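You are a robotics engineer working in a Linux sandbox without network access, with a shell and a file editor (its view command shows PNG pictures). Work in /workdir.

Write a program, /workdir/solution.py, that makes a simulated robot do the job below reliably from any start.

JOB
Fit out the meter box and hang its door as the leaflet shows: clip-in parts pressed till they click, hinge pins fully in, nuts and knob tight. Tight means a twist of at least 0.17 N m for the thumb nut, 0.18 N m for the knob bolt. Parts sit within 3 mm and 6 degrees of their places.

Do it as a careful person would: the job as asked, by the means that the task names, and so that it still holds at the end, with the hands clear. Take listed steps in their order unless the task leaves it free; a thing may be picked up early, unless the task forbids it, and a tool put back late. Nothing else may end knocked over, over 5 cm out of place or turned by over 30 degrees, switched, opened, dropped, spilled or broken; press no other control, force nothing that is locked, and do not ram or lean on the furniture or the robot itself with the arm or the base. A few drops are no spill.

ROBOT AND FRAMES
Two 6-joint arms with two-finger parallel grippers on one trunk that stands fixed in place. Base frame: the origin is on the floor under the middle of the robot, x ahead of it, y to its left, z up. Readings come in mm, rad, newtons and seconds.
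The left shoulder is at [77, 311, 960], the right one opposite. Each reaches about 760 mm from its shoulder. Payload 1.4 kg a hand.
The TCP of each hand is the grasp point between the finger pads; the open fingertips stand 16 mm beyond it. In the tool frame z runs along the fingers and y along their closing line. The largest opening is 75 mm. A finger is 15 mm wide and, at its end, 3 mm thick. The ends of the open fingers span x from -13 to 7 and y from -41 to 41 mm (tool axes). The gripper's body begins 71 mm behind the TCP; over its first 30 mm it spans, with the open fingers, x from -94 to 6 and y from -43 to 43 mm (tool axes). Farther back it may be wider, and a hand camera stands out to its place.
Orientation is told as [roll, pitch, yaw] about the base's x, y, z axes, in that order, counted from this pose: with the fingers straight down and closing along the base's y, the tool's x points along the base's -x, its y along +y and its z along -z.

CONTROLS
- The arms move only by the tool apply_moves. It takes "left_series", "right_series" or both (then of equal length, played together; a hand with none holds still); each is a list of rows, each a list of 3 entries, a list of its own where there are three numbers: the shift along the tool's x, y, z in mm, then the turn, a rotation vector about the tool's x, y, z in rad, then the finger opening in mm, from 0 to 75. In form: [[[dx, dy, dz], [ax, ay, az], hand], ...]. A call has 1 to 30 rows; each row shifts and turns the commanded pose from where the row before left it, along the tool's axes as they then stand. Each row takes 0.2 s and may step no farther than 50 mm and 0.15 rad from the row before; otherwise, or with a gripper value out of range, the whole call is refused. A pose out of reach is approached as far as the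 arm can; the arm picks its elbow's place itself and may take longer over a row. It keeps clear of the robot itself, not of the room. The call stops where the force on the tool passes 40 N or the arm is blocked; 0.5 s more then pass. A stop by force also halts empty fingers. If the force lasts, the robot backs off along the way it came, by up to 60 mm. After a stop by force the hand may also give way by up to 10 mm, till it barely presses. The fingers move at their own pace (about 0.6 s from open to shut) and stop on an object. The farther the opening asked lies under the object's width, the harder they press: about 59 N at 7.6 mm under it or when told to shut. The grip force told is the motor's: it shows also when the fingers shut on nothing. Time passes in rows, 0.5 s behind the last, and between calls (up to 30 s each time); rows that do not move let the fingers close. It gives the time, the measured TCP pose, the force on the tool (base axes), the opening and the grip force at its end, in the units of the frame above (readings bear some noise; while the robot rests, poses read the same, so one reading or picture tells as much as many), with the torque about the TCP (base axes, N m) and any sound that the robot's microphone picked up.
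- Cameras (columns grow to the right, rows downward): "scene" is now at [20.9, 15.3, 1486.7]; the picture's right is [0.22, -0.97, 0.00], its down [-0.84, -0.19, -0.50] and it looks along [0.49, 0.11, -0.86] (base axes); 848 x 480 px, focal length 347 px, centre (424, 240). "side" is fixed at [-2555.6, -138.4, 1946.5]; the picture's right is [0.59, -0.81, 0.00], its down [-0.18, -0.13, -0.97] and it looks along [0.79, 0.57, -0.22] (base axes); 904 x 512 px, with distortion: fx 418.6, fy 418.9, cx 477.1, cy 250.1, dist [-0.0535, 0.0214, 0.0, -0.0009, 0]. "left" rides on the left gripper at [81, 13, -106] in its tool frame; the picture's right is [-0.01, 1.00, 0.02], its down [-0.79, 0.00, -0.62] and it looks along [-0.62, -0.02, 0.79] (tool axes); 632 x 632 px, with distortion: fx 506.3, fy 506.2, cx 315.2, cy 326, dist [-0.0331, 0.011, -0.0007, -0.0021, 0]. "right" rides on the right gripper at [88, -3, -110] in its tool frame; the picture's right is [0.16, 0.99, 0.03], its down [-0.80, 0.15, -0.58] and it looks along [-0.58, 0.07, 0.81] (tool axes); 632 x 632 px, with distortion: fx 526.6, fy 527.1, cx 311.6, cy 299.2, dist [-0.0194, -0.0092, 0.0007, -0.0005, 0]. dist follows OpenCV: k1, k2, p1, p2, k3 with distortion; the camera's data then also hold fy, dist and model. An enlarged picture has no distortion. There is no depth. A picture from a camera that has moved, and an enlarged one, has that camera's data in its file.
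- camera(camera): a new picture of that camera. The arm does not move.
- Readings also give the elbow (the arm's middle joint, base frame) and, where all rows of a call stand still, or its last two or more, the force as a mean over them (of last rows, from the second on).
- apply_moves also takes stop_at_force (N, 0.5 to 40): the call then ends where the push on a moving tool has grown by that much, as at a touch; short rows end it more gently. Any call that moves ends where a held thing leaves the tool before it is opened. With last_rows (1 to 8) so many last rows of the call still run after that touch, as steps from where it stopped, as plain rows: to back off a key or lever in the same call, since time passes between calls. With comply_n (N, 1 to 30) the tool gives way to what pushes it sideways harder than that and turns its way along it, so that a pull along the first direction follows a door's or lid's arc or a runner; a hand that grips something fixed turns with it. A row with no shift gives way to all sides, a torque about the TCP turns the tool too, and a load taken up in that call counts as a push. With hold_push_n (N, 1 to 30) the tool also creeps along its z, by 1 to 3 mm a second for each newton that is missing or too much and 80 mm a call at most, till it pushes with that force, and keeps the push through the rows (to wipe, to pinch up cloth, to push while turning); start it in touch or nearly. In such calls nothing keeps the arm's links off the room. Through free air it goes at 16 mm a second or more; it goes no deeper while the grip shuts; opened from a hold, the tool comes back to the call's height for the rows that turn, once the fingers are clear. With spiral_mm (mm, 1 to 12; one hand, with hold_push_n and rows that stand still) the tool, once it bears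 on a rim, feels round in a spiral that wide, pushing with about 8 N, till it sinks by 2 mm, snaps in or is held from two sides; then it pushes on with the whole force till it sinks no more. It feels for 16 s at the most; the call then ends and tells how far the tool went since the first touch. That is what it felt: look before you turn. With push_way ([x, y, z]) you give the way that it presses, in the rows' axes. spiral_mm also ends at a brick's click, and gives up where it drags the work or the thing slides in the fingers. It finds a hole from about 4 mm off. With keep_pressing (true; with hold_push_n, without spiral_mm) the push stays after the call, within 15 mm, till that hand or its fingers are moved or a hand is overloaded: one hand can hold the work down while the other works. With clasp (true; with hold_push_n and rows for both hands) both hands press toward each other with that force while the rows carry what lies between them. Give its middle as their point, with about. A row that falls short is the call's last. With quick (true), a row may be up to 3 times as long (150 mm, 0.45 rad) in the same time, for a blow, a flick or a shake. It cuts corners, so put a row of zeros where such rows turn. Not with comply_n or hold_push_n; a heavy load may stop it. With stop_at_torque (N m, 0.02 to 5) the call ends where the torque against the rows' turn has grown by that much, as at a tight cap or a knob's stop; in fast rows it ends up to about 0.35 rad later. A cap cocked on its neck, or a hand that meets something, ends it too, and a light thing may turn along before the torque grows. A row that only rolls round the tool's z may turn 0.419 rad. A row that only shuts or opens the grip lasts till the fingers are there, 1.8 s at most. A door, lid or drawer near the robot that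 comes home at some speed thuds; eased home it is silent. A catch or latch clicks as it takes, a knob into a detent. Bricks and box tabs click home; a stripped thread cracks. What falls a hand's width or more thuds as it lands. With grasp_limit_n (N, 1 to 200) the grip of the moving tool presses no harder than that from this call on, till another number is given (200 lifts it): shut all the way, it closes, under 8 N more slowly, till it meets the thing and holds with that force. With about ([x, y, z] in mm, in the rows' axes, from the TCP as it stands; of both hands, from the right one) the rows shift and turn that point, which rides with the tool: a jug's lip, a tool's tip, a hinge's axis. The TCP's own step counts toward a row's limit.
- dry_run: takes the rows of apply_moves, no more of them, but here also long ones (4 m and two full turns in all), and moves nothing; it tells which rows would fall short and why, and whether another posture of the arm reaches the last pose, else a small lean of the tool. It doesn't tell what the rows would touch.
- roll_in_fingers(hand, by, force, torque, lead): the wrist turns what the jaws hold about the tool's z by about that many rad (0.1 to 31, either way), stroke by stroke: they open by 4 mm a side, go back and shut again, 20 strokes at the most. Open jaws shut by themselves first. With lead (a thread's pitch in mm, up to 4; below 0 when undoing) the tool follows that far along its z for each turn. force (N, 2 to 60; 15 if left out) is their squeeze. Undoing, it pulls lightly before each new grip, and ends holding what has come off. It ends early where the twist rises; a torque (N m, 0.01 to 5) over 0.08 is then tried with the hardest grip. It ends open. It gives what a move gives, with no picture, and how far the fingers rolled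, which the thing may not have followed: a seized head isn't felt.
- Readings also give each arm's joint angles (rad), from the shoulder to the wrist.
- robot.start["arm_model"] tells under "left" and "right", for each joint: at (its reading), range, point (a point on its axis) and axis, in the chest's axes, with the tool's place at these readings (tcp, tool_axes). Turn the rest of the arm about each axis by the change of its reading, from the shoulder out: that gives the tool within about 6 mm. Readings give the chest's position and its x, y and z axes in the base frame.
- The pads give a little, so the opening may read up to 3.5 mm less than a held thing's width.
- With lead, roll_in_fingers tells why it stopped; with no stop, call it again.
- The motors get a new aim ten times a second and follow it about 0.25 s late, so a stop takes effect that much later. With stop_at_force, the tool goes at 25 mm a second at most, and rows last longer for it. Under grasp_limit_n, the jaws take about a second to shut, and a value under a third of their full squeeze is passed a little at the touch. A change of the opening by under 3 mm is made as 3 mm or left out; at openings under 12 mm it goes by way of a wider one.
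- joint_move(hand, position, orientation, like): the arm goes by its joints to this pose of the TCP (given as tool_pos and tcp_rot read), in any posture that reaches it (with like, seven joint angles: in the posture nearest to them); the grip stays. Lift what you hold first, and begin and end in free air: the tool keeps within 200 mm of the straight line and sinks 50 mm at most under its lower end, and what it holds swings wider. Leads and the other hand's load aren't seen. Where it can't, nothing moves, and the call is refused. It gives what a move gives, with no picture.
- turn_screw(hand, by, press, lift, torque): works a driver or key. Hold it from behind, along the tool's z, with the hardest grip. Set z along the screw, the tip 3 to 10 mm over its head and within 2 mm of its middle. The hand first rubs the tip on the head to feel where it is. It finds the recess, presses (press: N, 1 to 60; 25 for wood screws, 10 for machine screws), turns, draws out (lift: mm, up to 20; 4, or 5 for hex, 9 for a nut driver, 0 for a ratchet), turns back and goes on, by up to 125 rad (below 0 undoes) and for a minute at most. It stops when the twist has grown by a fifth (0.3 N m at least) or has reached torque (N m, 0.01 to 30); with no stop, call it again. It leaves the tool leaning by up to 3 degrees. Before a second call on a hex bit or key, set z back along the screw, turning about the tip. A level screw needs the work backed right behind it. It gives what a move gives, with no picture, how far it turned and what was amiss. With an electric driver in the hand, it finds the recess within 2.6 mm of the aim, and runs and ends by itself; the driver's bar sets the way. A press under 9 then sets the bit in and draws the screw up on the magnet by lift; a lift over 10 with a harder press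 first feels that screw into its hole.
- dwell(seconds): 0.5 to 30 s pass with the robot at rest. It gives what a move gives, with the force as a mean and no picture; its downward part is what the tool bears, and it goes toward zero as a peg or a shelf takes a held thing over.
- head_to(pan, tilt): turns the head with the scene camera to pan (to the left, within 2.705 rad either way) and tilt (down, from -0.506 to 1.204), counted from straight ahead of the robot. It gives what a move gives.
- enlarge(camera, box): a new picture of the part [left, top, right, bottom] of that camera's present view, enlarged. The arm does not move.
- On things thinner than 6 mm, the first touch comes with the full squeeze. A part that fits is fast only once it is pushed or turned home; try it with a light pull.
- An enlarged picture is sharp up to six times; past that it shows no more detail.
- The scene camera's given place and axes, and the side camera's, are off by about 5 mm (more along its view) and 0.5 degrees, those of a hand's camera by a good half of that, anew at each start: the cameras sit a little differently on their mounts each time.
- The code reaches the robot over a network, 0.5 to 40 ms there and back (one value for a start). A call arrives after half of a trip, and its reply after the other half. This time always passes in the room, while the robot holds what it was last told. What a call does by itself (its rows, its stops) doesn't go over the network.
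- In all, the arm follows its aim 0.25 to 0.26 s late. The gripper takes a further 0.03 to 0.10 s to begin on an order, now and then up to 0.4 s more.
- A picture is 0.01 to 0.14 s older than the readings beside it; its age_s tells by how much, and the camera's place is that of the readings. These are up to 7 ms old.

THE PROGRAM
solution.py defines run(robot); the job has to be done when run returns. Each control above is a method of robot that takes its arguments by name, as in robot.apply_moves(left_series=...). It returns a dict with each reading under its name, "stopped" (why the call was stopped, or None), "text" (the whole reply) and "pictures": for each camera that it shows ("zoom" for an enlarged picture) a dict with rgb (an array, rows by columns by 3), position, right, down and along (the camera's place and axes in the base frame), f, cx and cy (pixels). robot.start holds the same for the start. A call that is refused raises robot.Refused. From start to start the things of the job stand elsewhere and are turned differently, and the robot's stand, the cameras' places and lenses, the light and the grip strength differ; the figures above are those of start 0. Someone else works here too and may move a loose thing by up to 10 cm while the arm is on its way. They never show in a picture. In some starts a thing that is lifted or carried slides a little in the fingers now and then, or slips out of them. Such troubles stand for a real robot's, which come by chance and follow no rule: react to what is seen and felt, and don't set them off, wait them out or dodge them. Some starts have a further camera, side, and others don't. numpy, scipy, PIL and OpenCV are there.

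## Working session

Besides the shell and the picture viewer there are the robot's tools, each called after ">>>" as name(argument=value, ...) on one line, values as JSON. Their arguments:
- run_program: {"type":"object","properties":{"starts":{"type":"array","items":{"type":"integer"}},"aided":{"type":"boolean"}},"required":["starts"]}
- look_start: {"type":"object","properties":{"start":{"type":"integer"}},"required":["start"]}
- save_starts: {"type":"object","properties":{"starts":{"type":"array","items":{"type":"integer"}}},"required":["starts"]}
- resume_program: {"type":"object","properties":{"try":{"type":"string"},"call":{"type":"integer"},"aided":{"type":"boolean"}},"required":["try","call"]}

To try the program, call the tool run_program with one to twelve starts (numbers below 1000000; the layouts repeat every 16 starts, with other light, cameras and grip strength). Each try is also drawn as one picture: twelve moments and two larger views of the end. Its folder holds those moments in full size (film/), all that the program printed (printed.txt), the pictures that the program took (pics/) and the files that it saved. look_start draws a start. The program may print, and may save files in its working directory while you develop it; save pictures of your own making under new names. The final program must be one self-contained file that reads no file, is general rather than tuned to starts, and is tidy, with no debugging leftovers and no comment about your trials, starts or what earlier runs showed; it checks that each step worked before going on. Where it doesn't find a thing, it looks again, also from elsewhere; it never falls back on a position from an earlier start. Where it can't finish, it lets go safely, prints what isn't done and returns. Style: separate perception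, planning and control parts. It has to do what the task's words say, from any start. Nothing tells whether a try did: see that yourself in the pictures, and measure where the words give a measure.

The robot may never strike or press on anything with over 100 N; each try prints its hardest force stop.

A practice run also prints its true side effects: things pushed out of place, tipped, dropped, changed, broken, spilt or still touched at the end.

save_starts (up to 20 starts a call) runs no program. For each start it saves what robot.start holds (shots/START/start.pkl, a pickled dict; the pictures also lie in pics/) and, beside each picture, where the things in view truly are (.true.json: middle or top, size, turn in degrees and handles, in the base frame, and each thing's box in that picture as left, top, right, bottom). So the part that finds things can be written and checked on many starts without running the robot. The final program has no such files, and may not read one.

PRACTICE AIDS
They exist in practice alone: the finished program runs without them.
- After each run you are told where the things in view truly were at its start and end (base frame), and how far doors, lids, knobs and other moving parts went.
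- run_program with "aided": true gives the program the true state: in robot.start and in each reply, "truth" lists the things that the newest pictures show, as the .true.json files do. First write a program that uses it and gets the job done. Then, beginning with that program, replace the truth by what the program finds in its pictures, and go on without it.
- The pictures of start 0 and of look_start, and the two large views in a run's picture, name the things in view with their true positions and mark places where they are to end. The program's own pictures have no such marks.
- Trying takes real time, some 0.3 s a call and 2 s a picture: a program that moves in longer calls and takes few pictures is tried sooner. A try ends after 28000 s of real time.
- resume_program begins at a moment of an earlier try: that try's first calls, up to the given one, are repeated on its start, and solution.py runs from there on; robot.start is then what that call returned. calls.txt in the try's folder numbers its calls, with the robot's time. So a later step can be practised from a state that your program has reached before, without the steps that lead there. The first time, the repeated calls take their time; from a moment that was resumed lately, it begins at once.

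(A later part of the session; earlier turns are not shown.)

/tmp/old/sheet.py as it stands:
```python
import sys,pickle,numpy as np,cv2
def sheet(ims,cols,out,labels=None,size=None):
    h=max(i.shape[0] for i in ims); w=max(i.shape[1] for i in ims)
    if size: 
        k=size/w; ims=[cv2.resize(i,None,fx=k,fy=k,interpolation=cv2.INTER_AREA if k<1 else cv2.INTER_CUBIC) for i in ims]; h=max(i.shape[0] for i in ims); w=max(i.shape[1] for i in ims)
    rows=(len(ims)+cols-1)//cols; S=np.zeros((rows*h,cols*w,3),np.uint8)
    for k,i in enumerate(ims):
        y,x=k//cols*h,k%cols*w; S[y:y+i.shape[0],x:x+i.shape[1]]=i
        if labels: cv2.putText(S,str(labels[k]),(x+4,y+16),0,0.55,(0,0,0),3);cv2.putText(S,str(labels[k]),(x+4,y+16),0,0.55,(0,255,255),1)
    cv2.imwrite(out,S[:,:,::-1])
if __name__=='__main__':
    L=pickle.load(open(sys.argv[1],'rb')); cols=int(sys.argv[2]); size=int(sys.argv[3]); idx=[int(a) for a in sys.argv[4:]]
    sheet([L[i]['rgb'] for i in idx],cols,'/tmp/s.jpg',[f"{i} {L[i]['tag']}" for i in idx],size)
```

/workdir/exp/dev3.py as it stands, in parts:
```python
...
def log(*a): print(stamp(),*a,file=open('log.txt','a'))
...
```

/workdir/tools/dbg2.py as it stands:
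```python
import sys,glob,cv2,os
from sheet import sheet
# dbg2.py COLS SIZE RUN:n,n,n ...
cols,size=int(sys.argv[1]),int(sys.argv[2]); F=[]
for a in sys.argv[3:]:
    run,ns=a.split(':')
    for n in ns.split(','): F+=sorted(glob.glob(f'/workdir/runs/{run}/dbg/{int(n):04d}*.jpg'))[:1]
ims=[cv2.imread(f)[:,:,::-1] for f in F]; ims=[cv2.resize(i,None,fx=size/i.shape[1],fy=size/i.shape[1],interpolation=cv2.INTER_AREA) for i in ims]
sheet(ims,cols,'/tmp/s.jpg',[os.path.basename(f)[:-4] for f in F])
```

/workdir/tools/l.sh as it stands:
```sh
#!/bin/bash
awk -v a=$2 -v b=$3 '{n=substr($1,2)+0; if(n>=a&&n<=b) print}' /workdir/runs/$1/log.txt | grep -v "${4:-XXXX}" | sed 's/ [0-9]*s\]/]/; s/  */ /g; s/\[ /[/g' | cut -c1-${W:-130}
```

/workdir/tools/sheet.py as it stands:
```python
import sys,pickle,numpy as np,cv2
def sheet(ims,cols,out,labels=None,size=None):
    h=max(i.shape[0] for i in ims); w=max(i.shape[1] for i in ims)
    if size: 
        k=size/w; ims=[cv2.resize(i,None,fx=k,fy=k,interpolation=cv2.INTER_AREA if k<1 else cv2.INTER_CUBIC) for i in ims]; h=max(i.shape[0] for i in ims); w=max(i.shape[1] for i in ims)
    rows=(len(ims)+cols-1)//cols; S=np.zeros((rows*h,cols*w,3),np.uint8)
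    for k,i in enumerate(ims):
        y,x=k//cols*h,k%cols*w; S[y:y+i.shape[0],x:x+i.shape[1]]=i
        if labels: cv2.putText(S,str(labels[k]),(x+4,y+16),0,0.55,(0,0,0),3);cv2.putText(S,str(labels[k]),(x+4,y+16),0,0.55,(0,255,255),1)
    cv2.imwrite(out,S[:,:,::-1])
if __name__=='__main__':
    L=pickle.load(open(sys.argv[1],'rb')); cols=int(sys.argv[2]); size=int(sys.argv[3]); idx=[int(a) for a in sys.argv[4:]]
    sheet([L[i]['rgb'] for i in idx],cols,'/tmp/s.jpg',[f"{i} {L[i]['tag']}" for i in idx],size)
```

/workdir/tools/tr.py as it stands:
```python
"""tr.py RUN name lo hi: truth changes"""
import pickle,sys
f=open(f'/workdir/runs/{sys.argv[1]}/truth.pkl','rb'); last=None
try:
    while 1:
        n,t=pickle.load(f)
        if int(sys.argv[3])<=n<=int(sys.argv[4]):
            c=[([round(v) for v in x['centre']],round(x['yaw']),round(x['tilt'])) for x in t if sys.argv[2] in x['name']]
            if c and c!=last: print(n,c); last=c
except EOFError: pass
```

View /tmp/s.jpg

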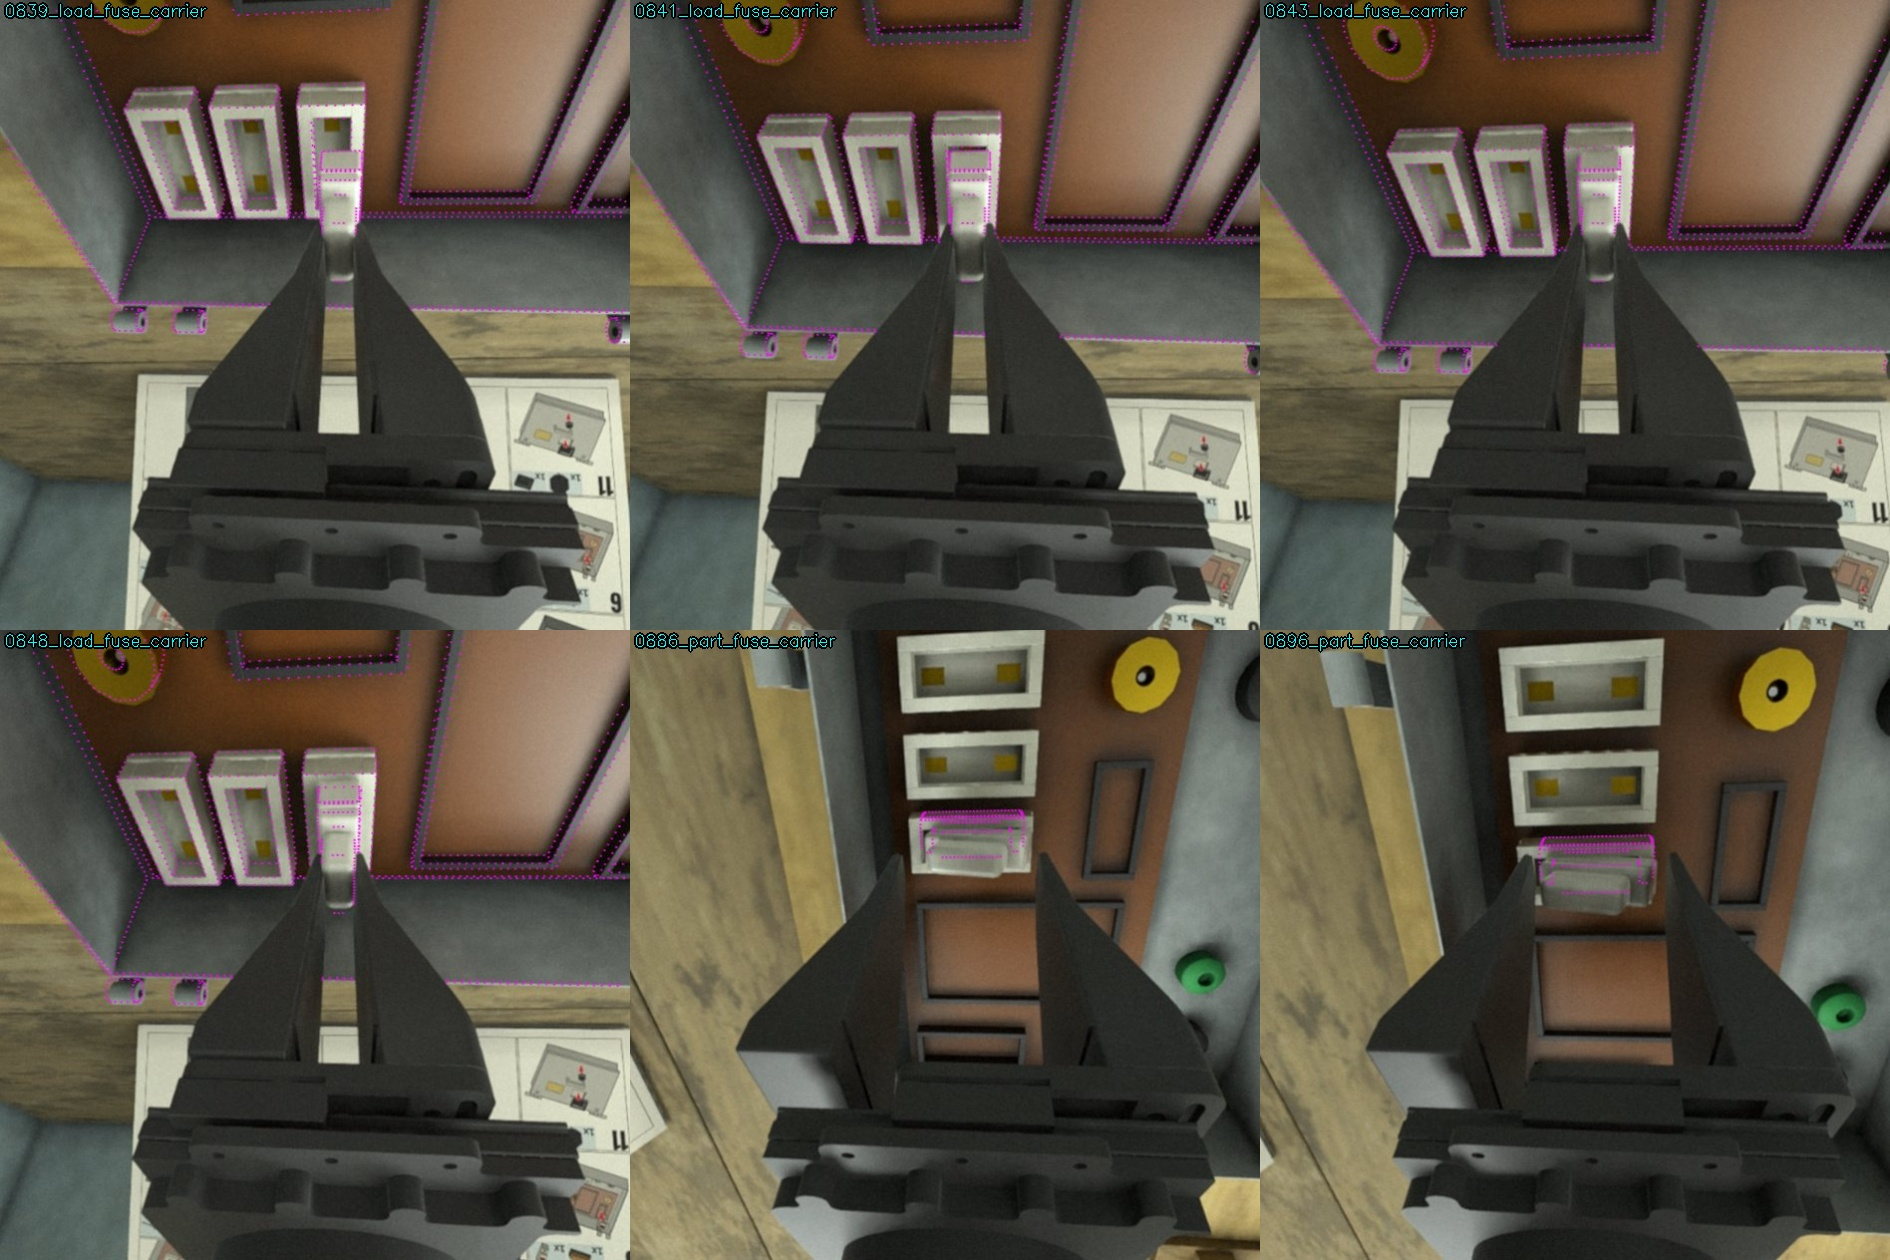

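```bash
cd /workdir && W=150 tools/l.sh 053_start75 898 1180 'sight \|home\|SAVED\|run:\|jig \|survey'; cd tools; python3 tr.py 053_start75 "fuse carrier" 898 1180 | cut -c1-200
```

```text
[919] recheck fuse carrier [536. 116. 803.] 0.36 0.37 n183 [-3.3 -2.7 -0.2] [6.3 -0.3 -1.1]
[919] find fuse carrier [(0.36, array([536., 116., 803.]))]
[919] find fuse carrier [(0.36, array([536., 116., 803.]))]
[922] part fuse carrier 0.31 n176 [0.1 0.7 0.7] [1.3 3.1 4.4]
[929] part fuse carrier 0.31 n184 [-0.5 -1.1 0.1] [0.7 1.7 2.9]
[932] part fuse carrier 0.31 n186 [-0.7 -0.2 0.1] [0.8 0.7 0. ]
[935] load 0.49 n192 [-0. 1.6 6.2] [1.8 0.5 0.1] w 27.6
[935] pick fuse carrier left 28.3 reads 27.6 lean 24 grip 51.4 tip [1.6 0.6 24.5] plan [0. 0. 22.6]
[937] load 0.61 n199 [-0.6 3.5 2.7] [6.4 0.4 -0. ] w 27.6
[937] off [0.2 -0.9 16.3] [-0.4 0.8 0.2] lean 29
[939] load 0.57 n195 [-0.7 5.6 1.5] [-6.7 0. -0.2] w 27.6
[939] off [-0.5 1.2 16.8] [0.3 0.1 0.3] lean 30
[941] load 0.47 n194 [-0.8 2.7 1.6] [1.8 0.3 -0.1] w 27.6
[941] off [-2.7 -1.1 4.6] [-0.3 0.9 0.2] lean 30
[941] misfit 4.8 [2.5 1. ]
[942] push 10 [-0. 4.5 5.6] [-0.2, 1.0, 15.6]
[943] push 16 [-1. 2.9 6.8] [0.1, 1.1, 22.0]
[944] push 22 [-2.9 3.8 3. ] [-2.1, -0.1, 25.7]
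[945] push 6 [-1.2 2.6 5.1] [-1.6, 1.8, 9.9]
[946] load 0.48 n194 [-0.6 2.7 1.8] [0.9 0. -0.2] w 27.6
[946] off [-3. -1.3 4.7] [-0.5 0.4 0.2] lean 31
[946] misfit 5.0 [2.9 1.2]
[948] load 0.64 n192 [-0.5 4.9 1.5] [-6.8 -0.3 -0.2] w 27.6
[948] off [-2.1 -3. 11. ] [-1.1 -0.3 0.4] lean 31
[950] load 0.50 n164 [-0.3 2.9 1.6] [2.4 0.1 -0.1] w 27.6
[950] off [-1.2 -0.7 5. ] [0.1 0.8 -0.2] lean 30
[950] misfit 5.2 [1. 0.7]
[951] push 10 [0.2 2.8 6.1] [-3.2, 0.8, 13.8]
[952] push 16 [0.1 2.2 7.1] [-0.4, 1.0, 20.4]
[953] push 22 [-2. 2.8 4.3] [0.6, 0.8, 26.0]
[954] push 6 [-0.2 1.7 5.4] [-2.1, 2.7, 10.0]
[955] load 0.49 n162 [-0.4 2.6 1.7] [1.9 0.3 -0.1] w 27.6
[955] off [-1.8 -0.7 5.1] [-0.4 0.2 0.4] lean 32
[955] misfit 5.3 [1.8 0.6]
[967] push 12 [-10.1 10.4 -19.3] [-2.8, 1.1, 3.6]
[968] push 18 [-10.4 11.6 -19.5] [0.6, 0.9, 8.1]
[969] push 24 [-12.8 16.1 -23.9] [0.2, -0.2, 15.4]
[970] push 28 [-12.9 16.4 -23.4] [0.4, 1.8, 20.4]
[971] push 32 [-14.4 17.1 -24.2] [-0.7, 1.1, 23.6]
[972] push 35 [-15.6 17.6 -28.4] [-0.3, -0.2, 26.1]
[973] push 6 [-12.7 15.2 -25.6] [2.7, 0.5, 0.6]
[974] TROUBLE the fuse carrier does not click
[997] recheck fuse carrier [540. 122. 803.] 0.41 0.51 n205 [-4.9 2.8 -0.2] [1.8 0.3 -0.6]
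[997] find fuse carrier [(0.41, array([540., 122., 803.]))]
[997] find fuse carrier [(0.41, array([540., 122., 803.]))]
[999] part fuse carrier 0.45 n244 [-7. 3.9 0.1] [-3.3 0.4 -1.5]
[1003] part fuse carrier 0.52 n155 [-0.2 1.5 -0.5] [-3.7 -0.2 0.6]
[1005] part fuse carrier 0.54 n155 [0.2 0.6 -0.4] [-2.8 0.1 -0.2]
[1006] TROUBLE the fingers shut to 0.0 mm on the 10.4 mm of the fuse carrier
[1026] recheck fuse carrier [532. 128. 803.] 0.52 0.51 n225 [-0.8 -3.2 -0.1] [10.6 0.2 1.1]
[1028] part fuse carrier 0.35 n205 [2.2 2.3 0.3] [0.8 1.2 1. ]
[1032] part fuse carrier 0.36 n201 [0.2 -0.3 -0.1] [1.9 0.3 0.8]
[1033] TROUBLE the fingers shut to 0.0 mm on the 28.3 mm of the fuse carrier
[1054] recheck fuse carrier [535. 130. 803.] 0.41 0.54 n241 [-3. -5.3 -0.2] [8.6 0.7 0. ]
[1054] find fuse carrier [(0.41, array([535., 130., 803.]))]
[1054] find fuse carrier [(0.41, array([535., 130., 803.]))]
[1056] part fuse carrier 0.45 n155 [-2.4 -2.3 -0.5] [-1. -0.5 -1.7]
[1061] part fuse carrier 0.37 n151 [-0.5 -0. -0.3] [-1.4 -0.2 -1.2]
[1062] TROUBLE the fingers shut to 0.0 mm on the 10.4 mm of the fuse carrier
[1082] recheck fuse carrier [531. 128. 802.] 0.52 0.51 n225 [0.5 -3.1 -0. ] [10.2 0.8 2.3]
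[1084] part fuse carrier 0.34 n206 [2.7 2.4 0.1] [0.8 1.4 3.6]
[1091] part fuse carrier 0.36 n175 [0.8 -0.2 0.2] [2.5 0.6 -0.9]
[1097] part fuse carrier 0.38 n201 [0.1 1.7 0.2] [-2.1 0.5 1. ]
[1100] part fuse carrier 0.32 n175 [-2.3 7. -0.1] [2. -1.2 -0.8]
[1100] TROUBLE the fingers don't get round the fuse carrier
[1100] <lambda>:2899 persist:2577 carry_out:2619 fit:2642 fetch:2632 bring:2449 pick:2295 straddle:2320 
[1122] recheck fuse carrier [533. 139. 802.] 0.32 0.38 n216 [0.1 -0.2 0. ] [0.6 0.7 -0.3]
[1122] find fuse carrier [(0.32, array([533., 139., 802.]))]
[1122] find fuse carrier [(0.32, array([533., 139., 802.]))]
[1125] part fuse carrier 0.42 n210 [2.3 6.3 0.1] [3.1 0.4 -0. ]
[1131] part fuse carrier 0.44 n210 [1.2 3.7 0.3] [2.5 0.4 -0.4]
[1132] TROUBLE the fingers shut to 0.0 mm on the 28.3 mm of the fuse carrier
[1153] recheck fuse carrier [536. 148. 802.] 0.17 0.31 n249 [-0.1 6.5 0.1] [-7.1 0.3 0.3]
[1153] find fuse carrier [(0.17, array([536., 148., 802.]))]
[1153] find fuse carrier [(0.17, array([536., 148., 802.]))]
[1156] find fuse carrier [(0.15, array([528., 137., 798.]))]
[1158] find fuse carrier [(0.18, array([526., 131., 803.]))]
[1160] find fuse carrier [(0.1, array([527., 147., 795.]))]
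[1162] find fuse carrier [(0.2, array([526., 131., 803.]))]
[1167] find fuse carrier [(0.18, array([449., 180., 789.]))]
[1169] find fuse carrier [(0.26, array([539., 113., 803.]))]
[1171] find fuse carrier [(0.21, array([464., 159., 794.]))]
[1173] find fuse carrier [(0.31, array([539., 142., 797.]))]
[1178] find fuse carrier [(0.24, array([539., 133., 803.]))]
[1180] find fuse carrier []
898 [([359, -157, 775], -94, 0), ([358, -89, 775], -11, 0), ([524, 122, 807], -88, 16)]
925 [([359, -157, 775], -94, 0), ([358, -89, 775], -11, 0), ([524, 122, 807], -86, 17)]
933 [([359, -157, 775], -94, 0), ([358, -89, 775], -11, 0), ([525, 120, 811], -77, 2)]
934 [([359, -157, 775], -94, 0), ([358, -89, 775], -11, 0), ([525, 121, 837], -77, 2)]
936 [([359, -157, 775], -94, 0), ([358, -89, 775], -11, 0), ([525, 129, 831], -87, 5)]
938 [([359, -157, 775], -94, 0), ([358, -89, 775], -11, 0), ([528, 130, 824], -87, 6)]
940 [([359, -157, 775], -94, 0), ([358, -89, 775], -11, 0), ([526, 131, 812], -87, 6)]
942 [([359, -157, 775], -94, 0), ([358, -89, 775], -11, 0), ([526, 132, 812], -87, 7)]
947 [([359, -157, 775], -94, 0), ([358, -89, 775], -11, 0), ([524, 131, 818], -87, 7)]
949 [([359, -157, 775], -94, 0), ([358, -89, 775], -11, 0), ([526, 130, 812], -87, 6)]
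951 [([359, -157, 775], -94, 0), ([358, -89, 775], -11, 0), ([527, 131, 812], -87, 8)]
952 [([359, -157, 775], -94, 0), ([358, -89, 775], -11, 0), ([527, 131, 812], -87, 7)]
954 [([359, -157, 775], -94, 0), ([358, -89, 775], -11, 0), ([527, 131, 812], -87, 8)]
956 [([359, -157, 775], -94, 0), ([358, -89, 775], -11, 0), ([527, 117, 803], -88, 53)]
969 [([359, -157, 775], -94, 0), ([358, -89, 775], -11, 0), ([527, 117, 804], -88, 38)]
970 [([359, -157, 775], -94, 0), ([358, -89, 775], -11, 0), ([527, 117, 804], -88, 39)]
973 [([359, -157, 775], -94, 0), ([358, -89, 775], -11, 0), ([527, 117, 804], -88, 40)]
974 [([359, -157, 775], -94, 0), ([358, -89, 775], -11, 0), ([527, 117, 803], -88, 51)]
1001 [([359, -157, 775], -94, 0), ([358, -89, 775], -11, 0), ([527, 116, 803], -88, 74)]
1002 [([359, -157, 775], -94, 0), ([358, -89, 775], -11, 0), ([527, 117, 803], -88, 68)]
1004 [([359, -157, 775], -94, 0), ([358, -89, 775], -11, 0), ([527, 117, 803], -88, 60)]
1006 [([359, -157, 775], -94, 0), ([358, -89, 775], -11, 0), ([527, 117, 803], -88, 58)]
1058 [([359, -157, 775], -94, 0), ([358, -89, 775], -11, 0), ([527, 117, 803], -88, 59)]
1059 [([359, -157, 775], -94, 0), ([358, -89, 775], -11, 0), ([528, 117, 803], -88, 66)]
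1060 [([359, -157, 775], -94, 0), ([358, -89, 775], -11, 0), ([528, 117, 803], -88, 61)]
1062 [([359, -157, 775], -94, 0), ([358, -89, 775], -11, 0), ([528, 117, 803], -88, 60)]
```

```bash
cd /workdir/tools; python3 dbg2.py 3 630 053_start75:932,935,939,950,999,1028; cd ..; W=150 tools/l.sh 053_start75 1180 1260 'sight \|home\|SAVED\|run:\|jig \|survey\|push' | head -50
```

```text
[1180] find fuse carrier []
[1182] find fuse carrier [(0.14, array([523., 142., 794.]))]
[1184] find fuse carrier [(0.16, array([528., 136., 795.]))]
[1186] find fuse carrier [(-0.03, array([542., 144., 796.]))]
[1189] find fuse carrier [(0.23, array([551., 225., 797.]))]
[1192] find fuse carrier [(0.29, array([546., 136., 811.]))]
[1195] find fuse carrier [(0.09, array([546., 133., 803.]))]
[1197] find fuse carrier [(-0.04, array([536., 148., 798.]))]
[1199] find fuse carrier [(0.19, array([537., 134., 803.]))]
[1201] find fuse carrier []
[1203] find fuse carrier [(-0.13, array([378., -269., 775.]))]
[1209] find fuse carrier [(0.23, array([527., 194., 789.]))]
[1212] find fuse carrier [(0.16, array([450., 188., 788.]))]
[1214] find fuse carrier [(-0.0, array([524., 190., 799.]))]
[1217] find fuse carrier [(0.31, array([510., 121., 811.]))]
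[1220] find fuse carrier [(-0.0, array([290., -35., 765.]))]
[1222] find fuse carrier [(-0.17, array([306., -96., 767.]))]
[1228] part fuse carrier 0.66 n183 [-0.4 -0.2 0.7] [0.4 2.1 -2.2]
[1231] part fuse carrier 0.66 n145 [-0. -0.7 -0.9] [-1.3 -1.3 0.9]
[1234] load 0.68 n105 [-0.4 -1.3 -1.2] [-2.1 0.4 0.2] w 9.4
[1234] pick fuse carrier left 10.4 reads 9.4 lean 16 grip 50.4 tip [-0.1 1.6 20.1] plan [0. 0.5 20.7]
[1236] load 0.56 n105 [-1.5 -0. 3.2] [0.5 3.3 -0.5] w 9.4
[1236] off [-3.2 1.2 16.2] [-1.3 0.8 0.2] lean 12
[1238] load 0.60 n107 [0. -0.1 -0.1] [0.3 0.1 -0. ] w 9.4
[1238] off [-3.7 1.2 20. ] [0.4 1.1 0.1] lean 14
[1240] load 0.61 n107 [0.2 -0. -0.3] [0.2 -0.1 0.1] w 9.4
[1240] off [-4.1 1.1 19.9] [0.9 1. 0.2] lean 14
[1240] misfit 20.3 [-3.8 0.9]
[1242] load 0.48 n107 [-2.2 0. 2.3] [0.7 -1. -0.3] w 9.4
[1242] off [-3.3 -0.1 20.8] [0.2 1. 0.1] lean 14
[1244] load 0.54 n105 [1. -0.2 -1.2] [-0.4 -0.8 0.4] w 9.4
[1244] off [0.5 3.4 20.8] [1.6 -0. 0.2] lean 15
[1244] misfit 21.4 [0.5 2.9]
[1246] load 0.53 n105 [1. 0. -1.3] [-0.2 -0.5 0.2] w 9.4
[1246] off [0.6 2.8 21.2] [1.4 -0. -0.1] lean 14
[1248] load 0.53 n105 [1. 0.1 -1.2] [-0.2 -0.3 0.2] w 9.4
[1248] off [0.6 2.8 21.3] [1.6 -0. -0.1] lean 14
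[1248] misfit 21.9 [0.6 2.4]
[1250] load 0.50 n105 [0.9 0. -1.2] [-0.1 -0.2 0. ] w 9.4
[1250] off [0.5 -0.1 21.4] [0.8 -0.2 0.4] lean 13
[1252] load 0.50 n105 [0.9 -0. -1.3] [-0.1 -0.2 0. ] w 9.4
[1252] off [0.4 0.1 21.6] [0.8 -0.3 0. ] lean 13
[1252] misfit 21.9 [0.4 -0.1]
[1257] load 0.51 n105 [0.9 -0. -1.2] [-0.1 -0. -0. ] w 9.4
[1257] off [0.5 0.8 21.4] [1. -0.4 -0. ] lean 13
[1257] misfit 21.7 [0.4 0.6]
[1259] load 0.56 n105 [0.8 -0. -1. ] [-0.1 0.1 0. ] w 9.4
[1259] off [-2.2 -1.3 22.3] [0.4 -0.1 0.2] lean 13
```

View /tmp/s.jpg

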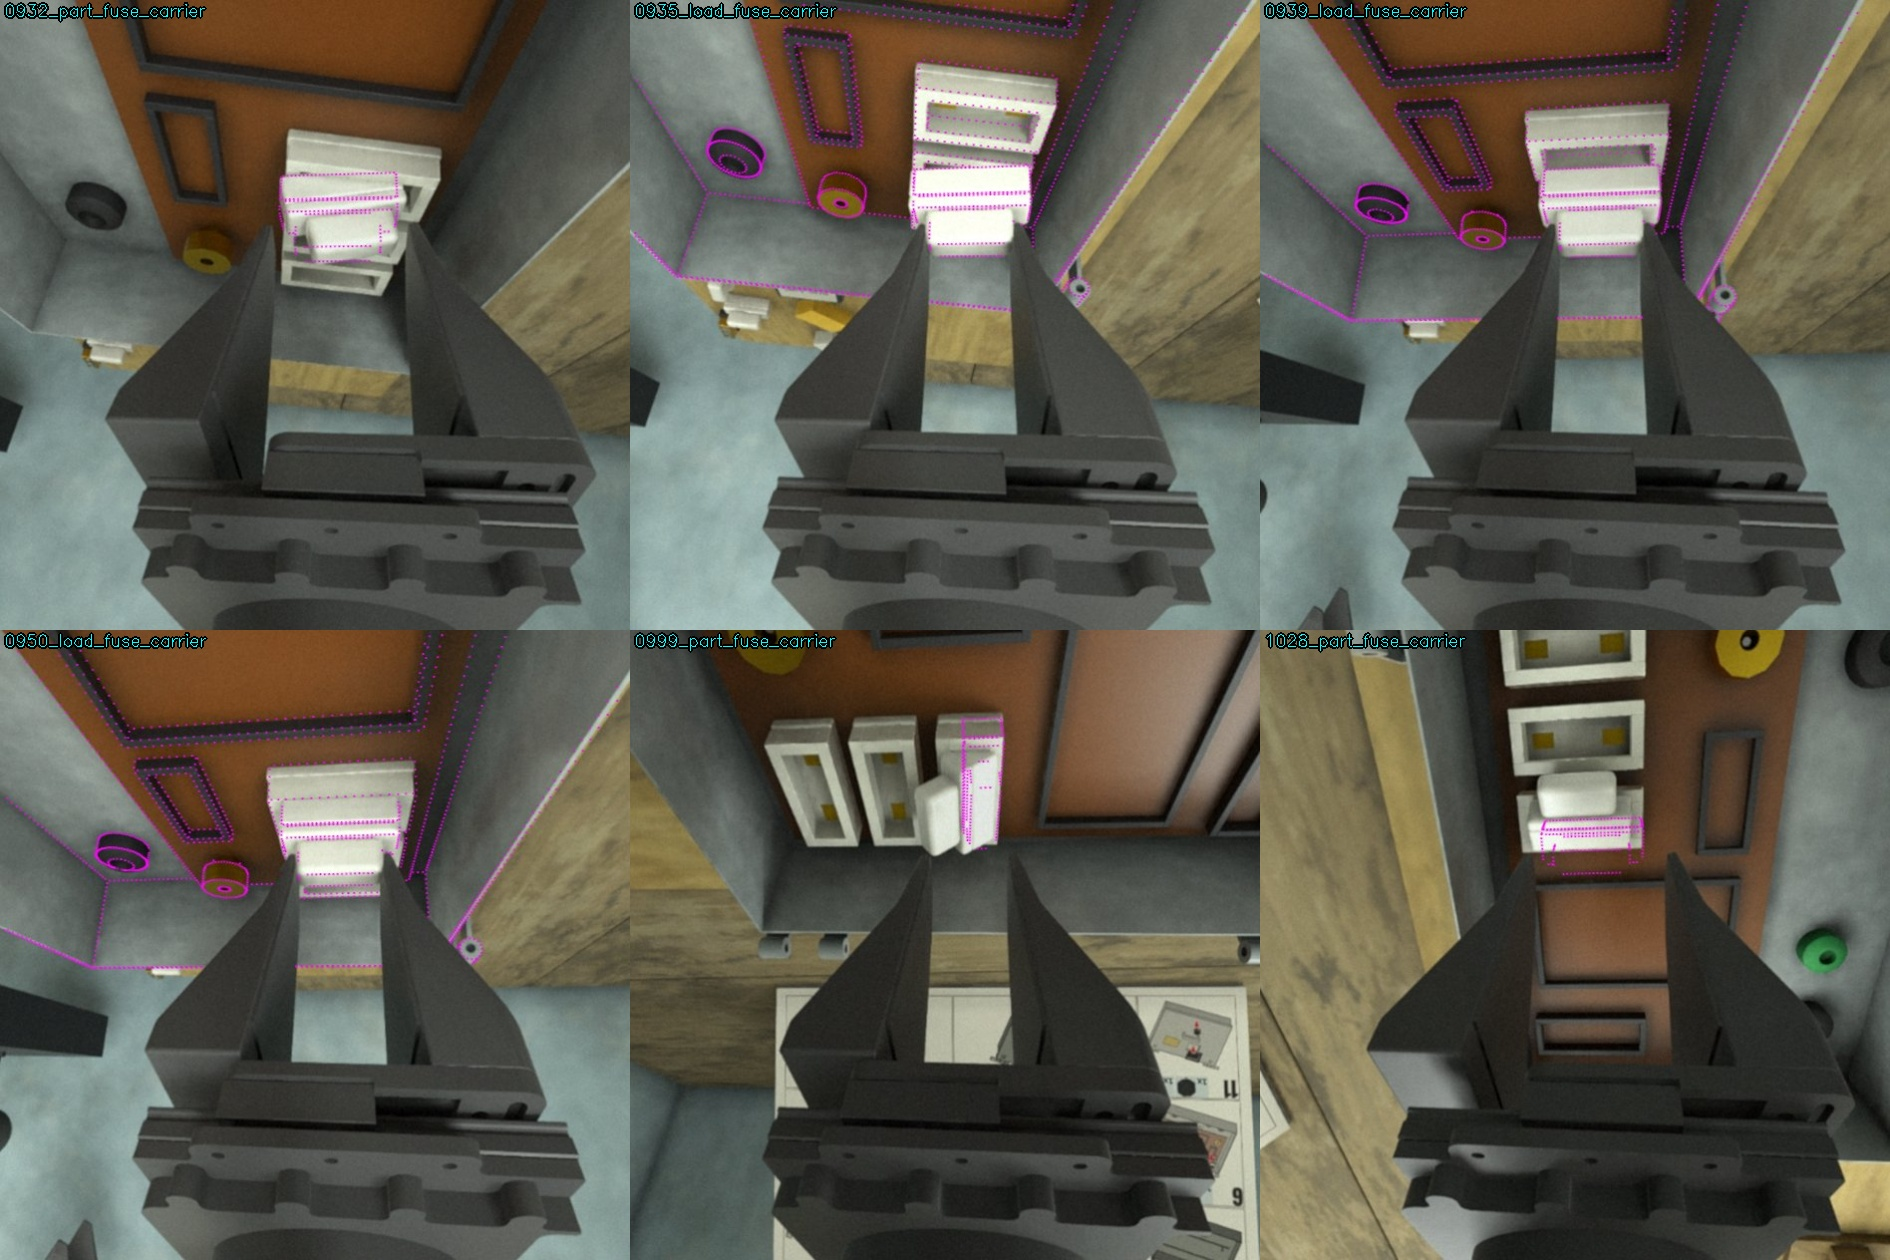

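```bash
cd /workdir; W=170 tools/l.sh 053_start75 1835 1930 'SAVED\|run:' | head -70; sed -n '1860,1872p' runs/053_start75/calls.txt | cut -c1-400; cat src/h_control.py
```

```text
[1837] load 0.58 n101 [-0.2 0. 0.2] [-2.7 -4.8 -0.4] w 9.4
[1837] pick fuse carrier left 10.4 reads 9.4 lean 14 grip 50.9 tip [-0.1 0.3 19.3] plan [0. 0.5 20.7]
[1839] sight 0.55 n500 [-3. -1.2 3.6] [-0. 0.1 -0. ]
[1839] load 0.62 n101 [0.3 0. -0.6] [0.2 2.1 0. ] w 9.4
[1839] off [-4.3 4.1 26.3] [2. -0.6 0.2] lean 12
[1841] sight 0.53 n500 [-1.2 0.5 1.2] [0. 0.1 0.1]
[1841] load 0.61 n101 [0.2 -0. -0.9] [0.1 1. 0.1] w 9.4
[1841] off [-4.3 3.9 34.7] [1.5 0. 0.5] lean 11
[1843] sight 0.55 n500 [0.3 -0.1 0.4] [0. -0.2 0.1]
[1843] load 0.61 n101 [-0.3 -0. 0.3] [0.3 0.3 0.1] w 9.4
[1843] off [-4. 4.8 33.5] [2.1 -0.1 0.4] lean 12
[1843] misfit 34.2 [-4. 4.3]
[1845] sight 0.55 n500 [-1.2 -0. 0.9] [0.1 0. 0. ]
[1845] load 0.60 n99 [1. -0. -0.9] [0.2 2.7 0. ] w 9.4
[1845] off [-3.9 4.7 34. ] [1.7 0.3 0.5] lean 11
[1847] sight 0.56 n500 [0.3 -0.3 -0.1] [-0. -0.2 0.1]
[1847] load 0.58 n101 [-0.2 -0. 0.4] [0.3 1.4 -0.1] w 9.4
[1847] off [-3.6 5.1 33.6] [2.2 0.2 0.2] lean 12
[1847] misfit 34.4 [-3.6 4.6]
[1849] sight 0.56 n500 [-0.4 -0.8 1.4] [-0. -0.1 -0. ]
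[1849] load 0.52 n99 [1.2 -0.1 -1.5] [-0.5 2. 0.3] w 9.4
[1849] off [6.5 1.5 33.8] [1.1 -0.8 0.1] lean 11
[1851] sight 0.57 n500 [0.4 0.8 -0.5] [0.1 -0.1 0.1]
[1851] load 0.52 n99 [1.5 0. -1.4] [-0.3 1.5 0.2] w 9.4
[1851] off [6.6 2.3 33.5] [1.9 -1.3 -0.2] lean 12
[1851] misfit 34.3 [6.3 1.8]
[1853] sight 0.57 n500 [-0.4 0.2 0. ] [0.1 -0. 0.1]
[1853] load 0.52 n99 [1.4 0. -1.6] [-0.3 1.5 0.1] w 9.4
[1853] off [6.4 2.1 33.8] [1.6 -1.3 -0.1] lean 12
[1855] sight 0.56 n500 [0.4 -0.3 0.2] [-0.1 -0.2 0.1]
[1855] load 0.51 n99 [1.4 -0. -1.7] [-0.3 1. 0.1] w 9.4
[1855] off [6.6 2.1 33.4] [2. -1.4 -0.3] lean 13
[1855] misfit 34.3 [6.2 1.6]
[1857] sight 0.56 n500 [-0.9 0.6 0.6] [0.1 0. 0. ]
[1857] load 0.53 n99 [1.6 -0. -1.6] [-0.2 1.3 0.1] w 9.4
[1857] off [6.5 1.8 33.8] [1.2 -1.2 -0.2] lean 12
[1859] sight 0.57 n500 [0.7 -0.2 0.2] [-0. -0.2 0.1]
[1859] load 0.48 n99 [1.6 -0.1 -1.7] [-0.2 1.3 0.1] w 9.4
[1859] off [6.7 2.4 33.7] [2. -1.9 -0.4] lean 13
[1859] misfit 34.6 [6.2 1.9]
[1861] sight 0.55 n500 [-0.8 0.1 0.1] [0. -0. 0.2]
[1861] load 0.46 n106 [-1.9 -0. 2. ] [-0.8 6.2 0.6] w 9.4
[1861] off [0.1 2. 33.7] [1.4 -0.7 -0. ] lean 12
[1863] sight 0.57 n500 [0.8 -0.1 0.1] [0.1 -0.2 -0. ]
[1863] load 0.45 n107 [-1.8 -0. 1. ] [-0.4 14. 0.5] w 9.4
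[1863] off [-0.2 1.7 32.9] [2. -0.6 -0.4] lean 13
[1863] misfit 33.7 [-0.4 1.2]
[1864] NOTE heard: snap
[1864] push 10 [0.3 3.7 30.6] [-3.9, 1.3, 20.7]
[1865] push 6 [-0.1 3. 30.5] [-4.3, 1.7, 16.9]
[1866] NOTE stopped in row 2 (left hand): the force on the tool passed its limit at 81 N (the readings are from after the stop); the commanded pose is now the measured on
[1867] TROUBLE stopped in row 2 (left hand): the force on the tool passed its limit at 81 N (the readings are from 
[1867] TROUBLE stopped in row 2 (left hand): the force on the tool passed its limit at 81 N (the readings are from 
[1876] jig 0.53 n1200 [0.4 0.4 0. ] [0. 0. -0.] [489.39 147.93 770.96 -1.53 0.94]
[1888] find fuse carrier [(0.54, array([539., 146., 793.]))]
[1888] survey missing []
[1890] sight 0.60 n249 [0.3 1.1 0.3] [0. 0.2 -0.2]
[1893] sight 0.66 n249 [1.7 -0.1 -1. ] [0. -0.1 -0.2]
[1926] TROUBLE the box is not seen where it should be
1860 3046.6 s apply_moves
1861 3046.6 s camera
1862 3048.7 s apply_moves
1863 3048.7 s camera
1864 3050.1 s apply_moves
1865 3051.2 s apply_moves
1866 3052.2 s apply_moves
1867 3052.9 s joint_move
1868 3054.0 s apply_moves
1869 3055.4 s apply_moves
1870 3061.8 s apply_moves
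1871 3061.8 s enlarge
1872 3061.8 s enlarge


# ======================================================================================
# Control, part 1: moving the soft arms.  Each joint acts as a spring with friction, so the
# commanded pose is set ahead of the wanted one by what friction, load and push will take.
# ======================================================================================

Waypoint = collections.namedtuple("Waypoint", "joints torques")


def eased(count):
    """Shares of a way, one for each row, that start and end gently."""
    t = np.arange(1, count + 1) / count
    return t - 0.85 * np.sin(2 * math.pi * t) / (2 * math.pi)


def hitch(reply):
    """Why a call was stopped or fell short, if it did."""
    return reply["stopped"] or next((line for line in reply["text"].splitlines() if "out of reach" in line), None)


class Arm:
    def __init__(self, robot, hand, calibration):
        self.robot, self.hand, self.calibration = robot, hand, calibration
        self.command, self.calls, self.clicked = None, 0, False
        self.note(robot.start)
        self.opening = min(self.width, 75.0)
        self.target, self.torques = self.joints, np.zeros(6)
        self.part, self.load, self.pinched, self.weight, self.grip = None, None, None, 0.0, 0.0

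    def note(self, reply):
        """Takes this arm's readings from a reply; after a stop the commanded pose is no longer known."""
        read = pose_from_reading(reply[self.hand + "_tool_pos"], reply[self.hand + "_tcp_rot"])
        self.calls += 1
        if self.command is None or hitch(reply):
            self.command, self.calls = read, math.inf
        self.note_pose(read)
        self.width, self.twist = reply[self.hand + "_gripper_width"], reply[self.hand + "_wrist_torque"][2]
        self.angles = list(reply[self.hand + "_joint angles"])
        self.listen(reply)

    def listen(self, reply):
        """A clip-in part snaps as it goes home, and pops if it comes out again."""
        for sound in re.findall(r"\b(?:snap|pop)\b", " ".join(re.findall("heard.*", reply["text"]))):
            self.clicked = sound == "snap"

    def note_pose(self, read):
        reading, aim = AS_READ[self.hand].solve([read, self.command])[0]
        self.posture = Posture(reading, aim - reading)

    @property
    def chain(self):
        return self.calibration.chain(self.hand)

    @property
    def joints(self):
        return self.posture.reading + self.calibration.error(self.hand, self.posture)

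    @property
    def tool(self):
        return self.chain.forward(self.joints)

    @property
    def held(self):
        return self.load.at(self.tool @ self.load.pose)

    def take(self, part, place):
        """Notes that a part now rides in the fingers, at a pose in the tool's frame."""
        self.weight, self.grip, self.clicked = part.kind.weight * part.body.scale ** 3, self.width, False
        self.part, self.load, part.body = part, part.body.at(place), None
        self.pinched = apply(inverse(place), PAD_MIDDLE)

    def drop(self):
        self.part.trace, self.part.hunch, self.part.elusive = self.held, None, True
        part, self.part, self.load, self.weight = self.part, None, None, 0.0
        self.target, self.torques = self.joints, np.zeros(6)
        return part

    def get_in_step(self, only_if_lost=False):
        """Sets the commanded pose anew, in free air, if it is lost or its reckoning may have drifted."""
        if self.calls == math.inf or self.calls > 12 and not only_if_lost:
            with contextlib.suppress(self.robot.Refused):
                reply = self.robot.joint_move(hand=self.hand, position=self.command[:3, 3].tolist(),
                                              orientation=angles_of(self.command), like=self.angles)
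                self.calls = 0
                self.note(reply)
            self.target, self.torques = self.joints, np.zeros(6)

    def burden(self, joints):
        """The torques that it takes to bear the load."""
        return self.chain.torques(joints, self.weight * Z, self.load.middle) if self.part else 0.0

    def rows(self, waypoints):
        """The rows of apply_moves that lead through the waypoints."""
        rows, chain, reached = [], AS_READ[self.hand], self.joints
        heading = np.clip(self.posture.lead / friction(reached), -1, 1)
        error, last = reached - self.posture.reading, chain.solve(self.command)[0]
        for joints, torques in waypoints:
            moving = np.abs(joints - reached) > 0.05 * DEG
            heading, reached = np.where(moving, np.sign(joints - reached), heading), np.where(moving, joints, reached)
            lead = heading * friction(joints) + (torques + self.burden(joints)) / STIFFNESS
            error = self.calibration.error(self.hand, Posture(joints - error, lead))
            aim = np.clip(joints - error + lead, JOINT_LOW + 0.02, JOINT_HIGH - 0.02)
            aim[2] = max(aim[2], FOREARM_BEND + LEAST_BEND)
            distance, angle = gap(self.command, chain.forward(aim))
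            count = 1 + int(max(distance / 46, angle / 0.138))
            for step in range(1, count + 1):
                change = inverse(self.command) @ chain.forward(last + (aim - last) * step / count)
                shift, turn = change[:3, 3].round(1), rotvec(change).round(3)
                rows.append([shift.tolist(), turn.tolist(), self.opening])
                self.command = self.command @ pose(shift, rot(turn))
            last, self.target, self.torques = aim, joints, torques
        return rows

    def waypoint(self, tool, force=(0, 0, 0), at=None):
        """The tool at a pose, exerting a force at a point (else at the TCP)."""
        joints, margin = self.chain.solve(tool)
        if margin < 0:
            raise Trouble("a pose is out of reach")
        return Waypoint(joints, self.chain.torques(joints, force, 0 * Z if at is None else apply(inverse(tool), at)))

    def line(self, goal, *push, speed=40.0, start=None):
        """Waypoints straight to a tool pose, building up a push on the way (see `waypoint`)."""
        start, end = start or Waypoint(self.target, self.torques), self.waypoint(goal, *push)
        first = self.chain.forward(start.joints)
        distance, angle = gap(first, goal)
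        strain = np.abs((end.torques - start.torques) / STIFFNESS).max()
        shares = eased(min(2 + int(max(distance, 150 * angle, 200 * strain) / (0.2 * speed)), 26))
        joints = self.chain.solve([blend(first, goal, share) for share in shares])[0]
        return [Waypoint(q, start.torques + share * (end.torques - start.torques)) for q, share in zip(joints, shares)]

    def arc(self, tool, about, angle, force=(0, 0, 0)):
        """Waypoints that turn the tool about an upright axis, exerting a force there."""
        shares = eased(2 + int(abs(angle) / 0.2))
        return [self.waypoint(turned(tool, share * angle * Z, about), force, about) for share in shares]

    def follow(self, path):
        drive({self: path + path[-1:]})

    def glide(self, goal, *push, **options):
        self.follow(self.line(goal, *push, **options))

    def home_in(self, goal, tolerance, back=Z):
        """Goes to a pose. Each landing scatters, so one that is off is made anew from a little way back."""
        aim = goal
        self.glide(aim, speed=25)
        for attempt in range(5):
            miss = (self.tool - goal)[:3, 3]
            if norm(miss) > tolerance * (1 + 0.15 * attempt):
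                aim = shifted(aim, -miss.clip(-4, 4) / (attempt + 1.7))
                path = self.line(shifted(aim, 9 * back))
                self.follow(path + self.line(aim, speed=15, start=path[-1]))

    def fly(self, corners):
        """Goes through joint postures at a steady pace."""
        lengths = np.cumsum([0] + [sweep(b - a) + 1e-6 for a, b in zip(corners, corners[1:])])
        marks = np.union1d(lengths[1:], lengths[-1] * eased(3 + int(lengths[-1] / (25 if self.weight > 1 else 36))))
        path = np.column_stack([np.interp(marks, lengths, column) for column in np.transpose(corners)])
        self.calibration.wander(self.hand, lengths[-1])
        drive({self: [Waypoint(joints, np.zeros(6)) for joints in path]})

    def rise(self, height):
        self.fly([self.target, self.chain.reach_for(lifted(self.tool, height))])

    def set_fingers(self, opening):
        self.opening = float(np.clip(opening, 0, 75))
        reply = self.robot.apply_moves(**{self.hand + "_series": self.rest(2)})
        self.note(reply)
        self.get_in_step(only_if_lost=True)
        if reply["stopped"]:
            raise Trouble(reply["stopped"])

    def rest(self, count):
        return [[[0, 0, 0], [0, 0, 0], self.opening]] * count


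def drive(paths):
    """Takes one arm, or both together, through waypoints."""
    series, robot = {arm: arm.rows(path) for arm, path in paths.items()}, next(iter(paths)).robot
    count = max(len(rows) for rows in series.values())
    series = {arm.hand + "_series": rows + arm.rest(count - len(rows)) for arm, rows in series.items()}
    for first in range(0, count, 30):
        reply = robot.apply_moves(**{name: rows[first:first + 30] for name, rows in series.items()})
        for arm in paths:
            arm.note(reply)
            if hitch(reply):
                arm.target, arm.torques = arm.joints, np.zeros(6)
        if hitch(reply):
            raise Trouble(hitch(reply))
```

```bash
cd /workdir; cat > tools/b_clip.py <<'E'
"""for each in-grip press: misfit before, whether it clicked, misfit after; for fingertip presses: whether they clicked"""
import sys,re,glob,collections,numpy as np
R=collections.defaultdict(list)
for f in sorted(sum((glob.glob(f'/workdir/runs/{r}_*/log.txt') for r in sys.argv[1:]),[])):
    kind=None; mis=None; ev=None; run=f.split('/')[3]; load=None
    for l in open(f):
        m=re.match(r'\[(\d+) \d+s\] +(.*)',l)
        if not m: continue
        n,t=int(m[1]),m[2]
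        if t.startswith('pick '): kind=' '.join(t.split()[1:3]); mis=None; ev=None; att=0
        if kind not in('cable grommet','earth grommet','fuse carrier','neutral link','main switch','electric meter','terminal cover','sight window'): continue
        if t.startswith('load'): load=t
        if t.startswith('misfit'):
            v=[float(x) for x in re.findall(r'-?\d+\.?\d*',t)]; mis=(v[0],float(np.hypot(v[1],v[2])))
            if ev and ev['after'] is None and ev['open']: ev['after']=mis; ev['open']=False; ev['load2']=load
            else: att+=1
        if t.startswith('push 10 ') and mis: ev=dict(run=run,n=n,att=att,before=mis,after=None,open=True,click=False,tip=None,load=load); R[kind].append(ev)
        if t.startswith('push 12 ') and ev and ev['tip'] is None: ev['tip']=ev.get('late',False)
        if 'snap' in t and ev:
            if ev['open']: ev['click']=True
            elif ev['tip'] is None: ev['late']=True
            else: ev['tip']=True
        if 'CHECKPOINT' in t or 'TROUBLE' in t: ev=None; mis=None
for k,E in R.items():
    c=[e for e in E if e['click'] or e['after'] is None]; b=np.array([e['before'] for e in c])
    print(k,len(E),'clicked in grip',len(c),'height pct',np.percentile(b[:,0],[0,10,50,90,100]).round(1),'aside',np.percentile(b[:,1],[50,90,97,100]).round(1))
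    t=[e for e in E if e['tip'] is not None]
    print('   tip:',' '.join(f"{e['after'][0]:.1f}/{e['after'][1]:.1f}{'' if e['tip'] else '!'+e['run']}" for e in t))
    t=[e for e in E if e['tip'] is None and e['after'] and not e['click']]
    print('   again:',' '.join(f"{e['before'][0]:.1f}/{e['before'][1]:.1f}>{e['after'][0]:.1f}/{e['after'][1]:.1f}" for e in t)[:700])
E
python3 tools/b_clip.py 048 049 050 051 053
```

```text
cable grommet 71 clicked in grip 58 height pct [0.3 0.8 1.6 3.9 5. ] aside [0.4 0.9 1.2 1.6]
   tip: 0.4/0.4
   again: 0.7/0.6>-0.2/0.7 4.0/0.4>3.9/0.3 4.0/0.3>4.0/0.4 4.0/0.3>4.0/0.4 6.5/1.7>6.7/1.4 6.5/1.7>6.5/1.7 4.1/0.9>4.0/0.8 4.2/0.3>3.9/0.2 6.5/3.2>6.5/2.7 6.5/2.3>4.1/0.2 4.3/0.8>4.3/0.9 6.4/3.6>4.6/1.9
earth grommet 32 clicked in grip 30 height pct [0.8 1.  1.6 3.1 4.3] aside [0.3 0.8 0.9 0.9]
   tip: 
   again: 4.9/0.7>4.7/0.8 4.6/0.1>4.6/0.5
fuse carrier 113 clicked in grip 91 height pct [ 3.3  4.1  5.1  6.  33.7] aside [0.9 1.8 2.2 3. ]
   tip: 1.8/2.6!053_start75 5.3/1.9!053_start75
   again: 4.8/2.7>5.0/3.1 21.9/0.4>21.7/0.7 21.6/1.6>21.8/1.1 21.9/1.4>21.8/1.5 22.2/2.3>22.2/3.1 22.1/0.4>21.8/0.6 21.3/1.9>22.0/3.0 21.6/1.9>22.0/2.7 21.8/2.8>22.0/3.5 21.6/0.2>22.1/0.5 21.4/3.3>22.2/2.7 21.8/2.2>21.9/1.3 19.2/0.6>18.9/0.9 18.6/0.4>18.8/0.6 18.7/0.5>18.8/1.1 19.1/1.5>19.3/0.7 20.0/2.4>19.3/1.2 18.8/0.3>18.8/0.8 18.8/0.6>18.6/0.9 19.0/0.9>18.6/1.0
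neutral link 41 clicked in grip 29 height pct [0.1 0.6 1.5 2.5 4. ] aside [0.8 1.5 2.3 2.6]
   tip: 1.6/1.0
   again: 6.7/0.5>7.1/1.2 7.5/1.1>7.1/1.0 7.6/1.3>7.2/1.3 7.5/0.4>5.1/1.5 5.7/1.2>5.6/1.7 6.7/0.4>5.2/0.8 5.5/2.9>5.5/2.6 9.3/3.6>7.5/5.2 7.5/4.0>7.0/3.1 8.0/3.8>7.8/3.6 7.3/2.1>7.0/1.9
main switch 43 clicked in grip 28 height pct [0.  0.5 1.  2.1 2.6] aside [1.2 2.  2.5 3.2]
   tip: 2.3/0.9
   again: 8.6/1.4>4.9/2.1 4.7/1.9>4.7/1.9 4.7/1.7>4.8/1.7 4.6/1.6>4.8/1.4 4.8/1.8>4.7/1.9 4.6/2.2>4.8/2.3 4.8/1.1>4.7/1.3 4.7/1.4>4.5/1.3 4.6/2.2>4.7/2.3 4.8/2.1>4.7/2.1 8.5/0.9>7.5/1.7 7.7/1.2>7.6/1.2 7.6/0.5>7.8/0.6 9.0/1.9>8.8/2.0
electric meter 30 clicked in grip 24 height pct [-0.4  0.2  0.7  1.2  2.9] aside [0.9 1.5 1.9 2.1]
   tip: 1.0/1.4 0.5/1.0 1.0/0.8 1.0/0.7 0.9/1.5 1.3/1.2
   again: 
terminal cover 29 clicked in grip 27 height pct [0.  0.5 0.7 2.3 8.3] aside [0.5 1.  1.1 1.3]
   tip: 0.7/0.6 0.8/0.4
   again: 
sight window 30 clicked in grip 29 height pct [0.4 0.7 1.3 2.  2.7] aside [0.4 0.9 1.3 1.8]
   tip: 
   again: 1.0/0.9>0.2/0.9
```

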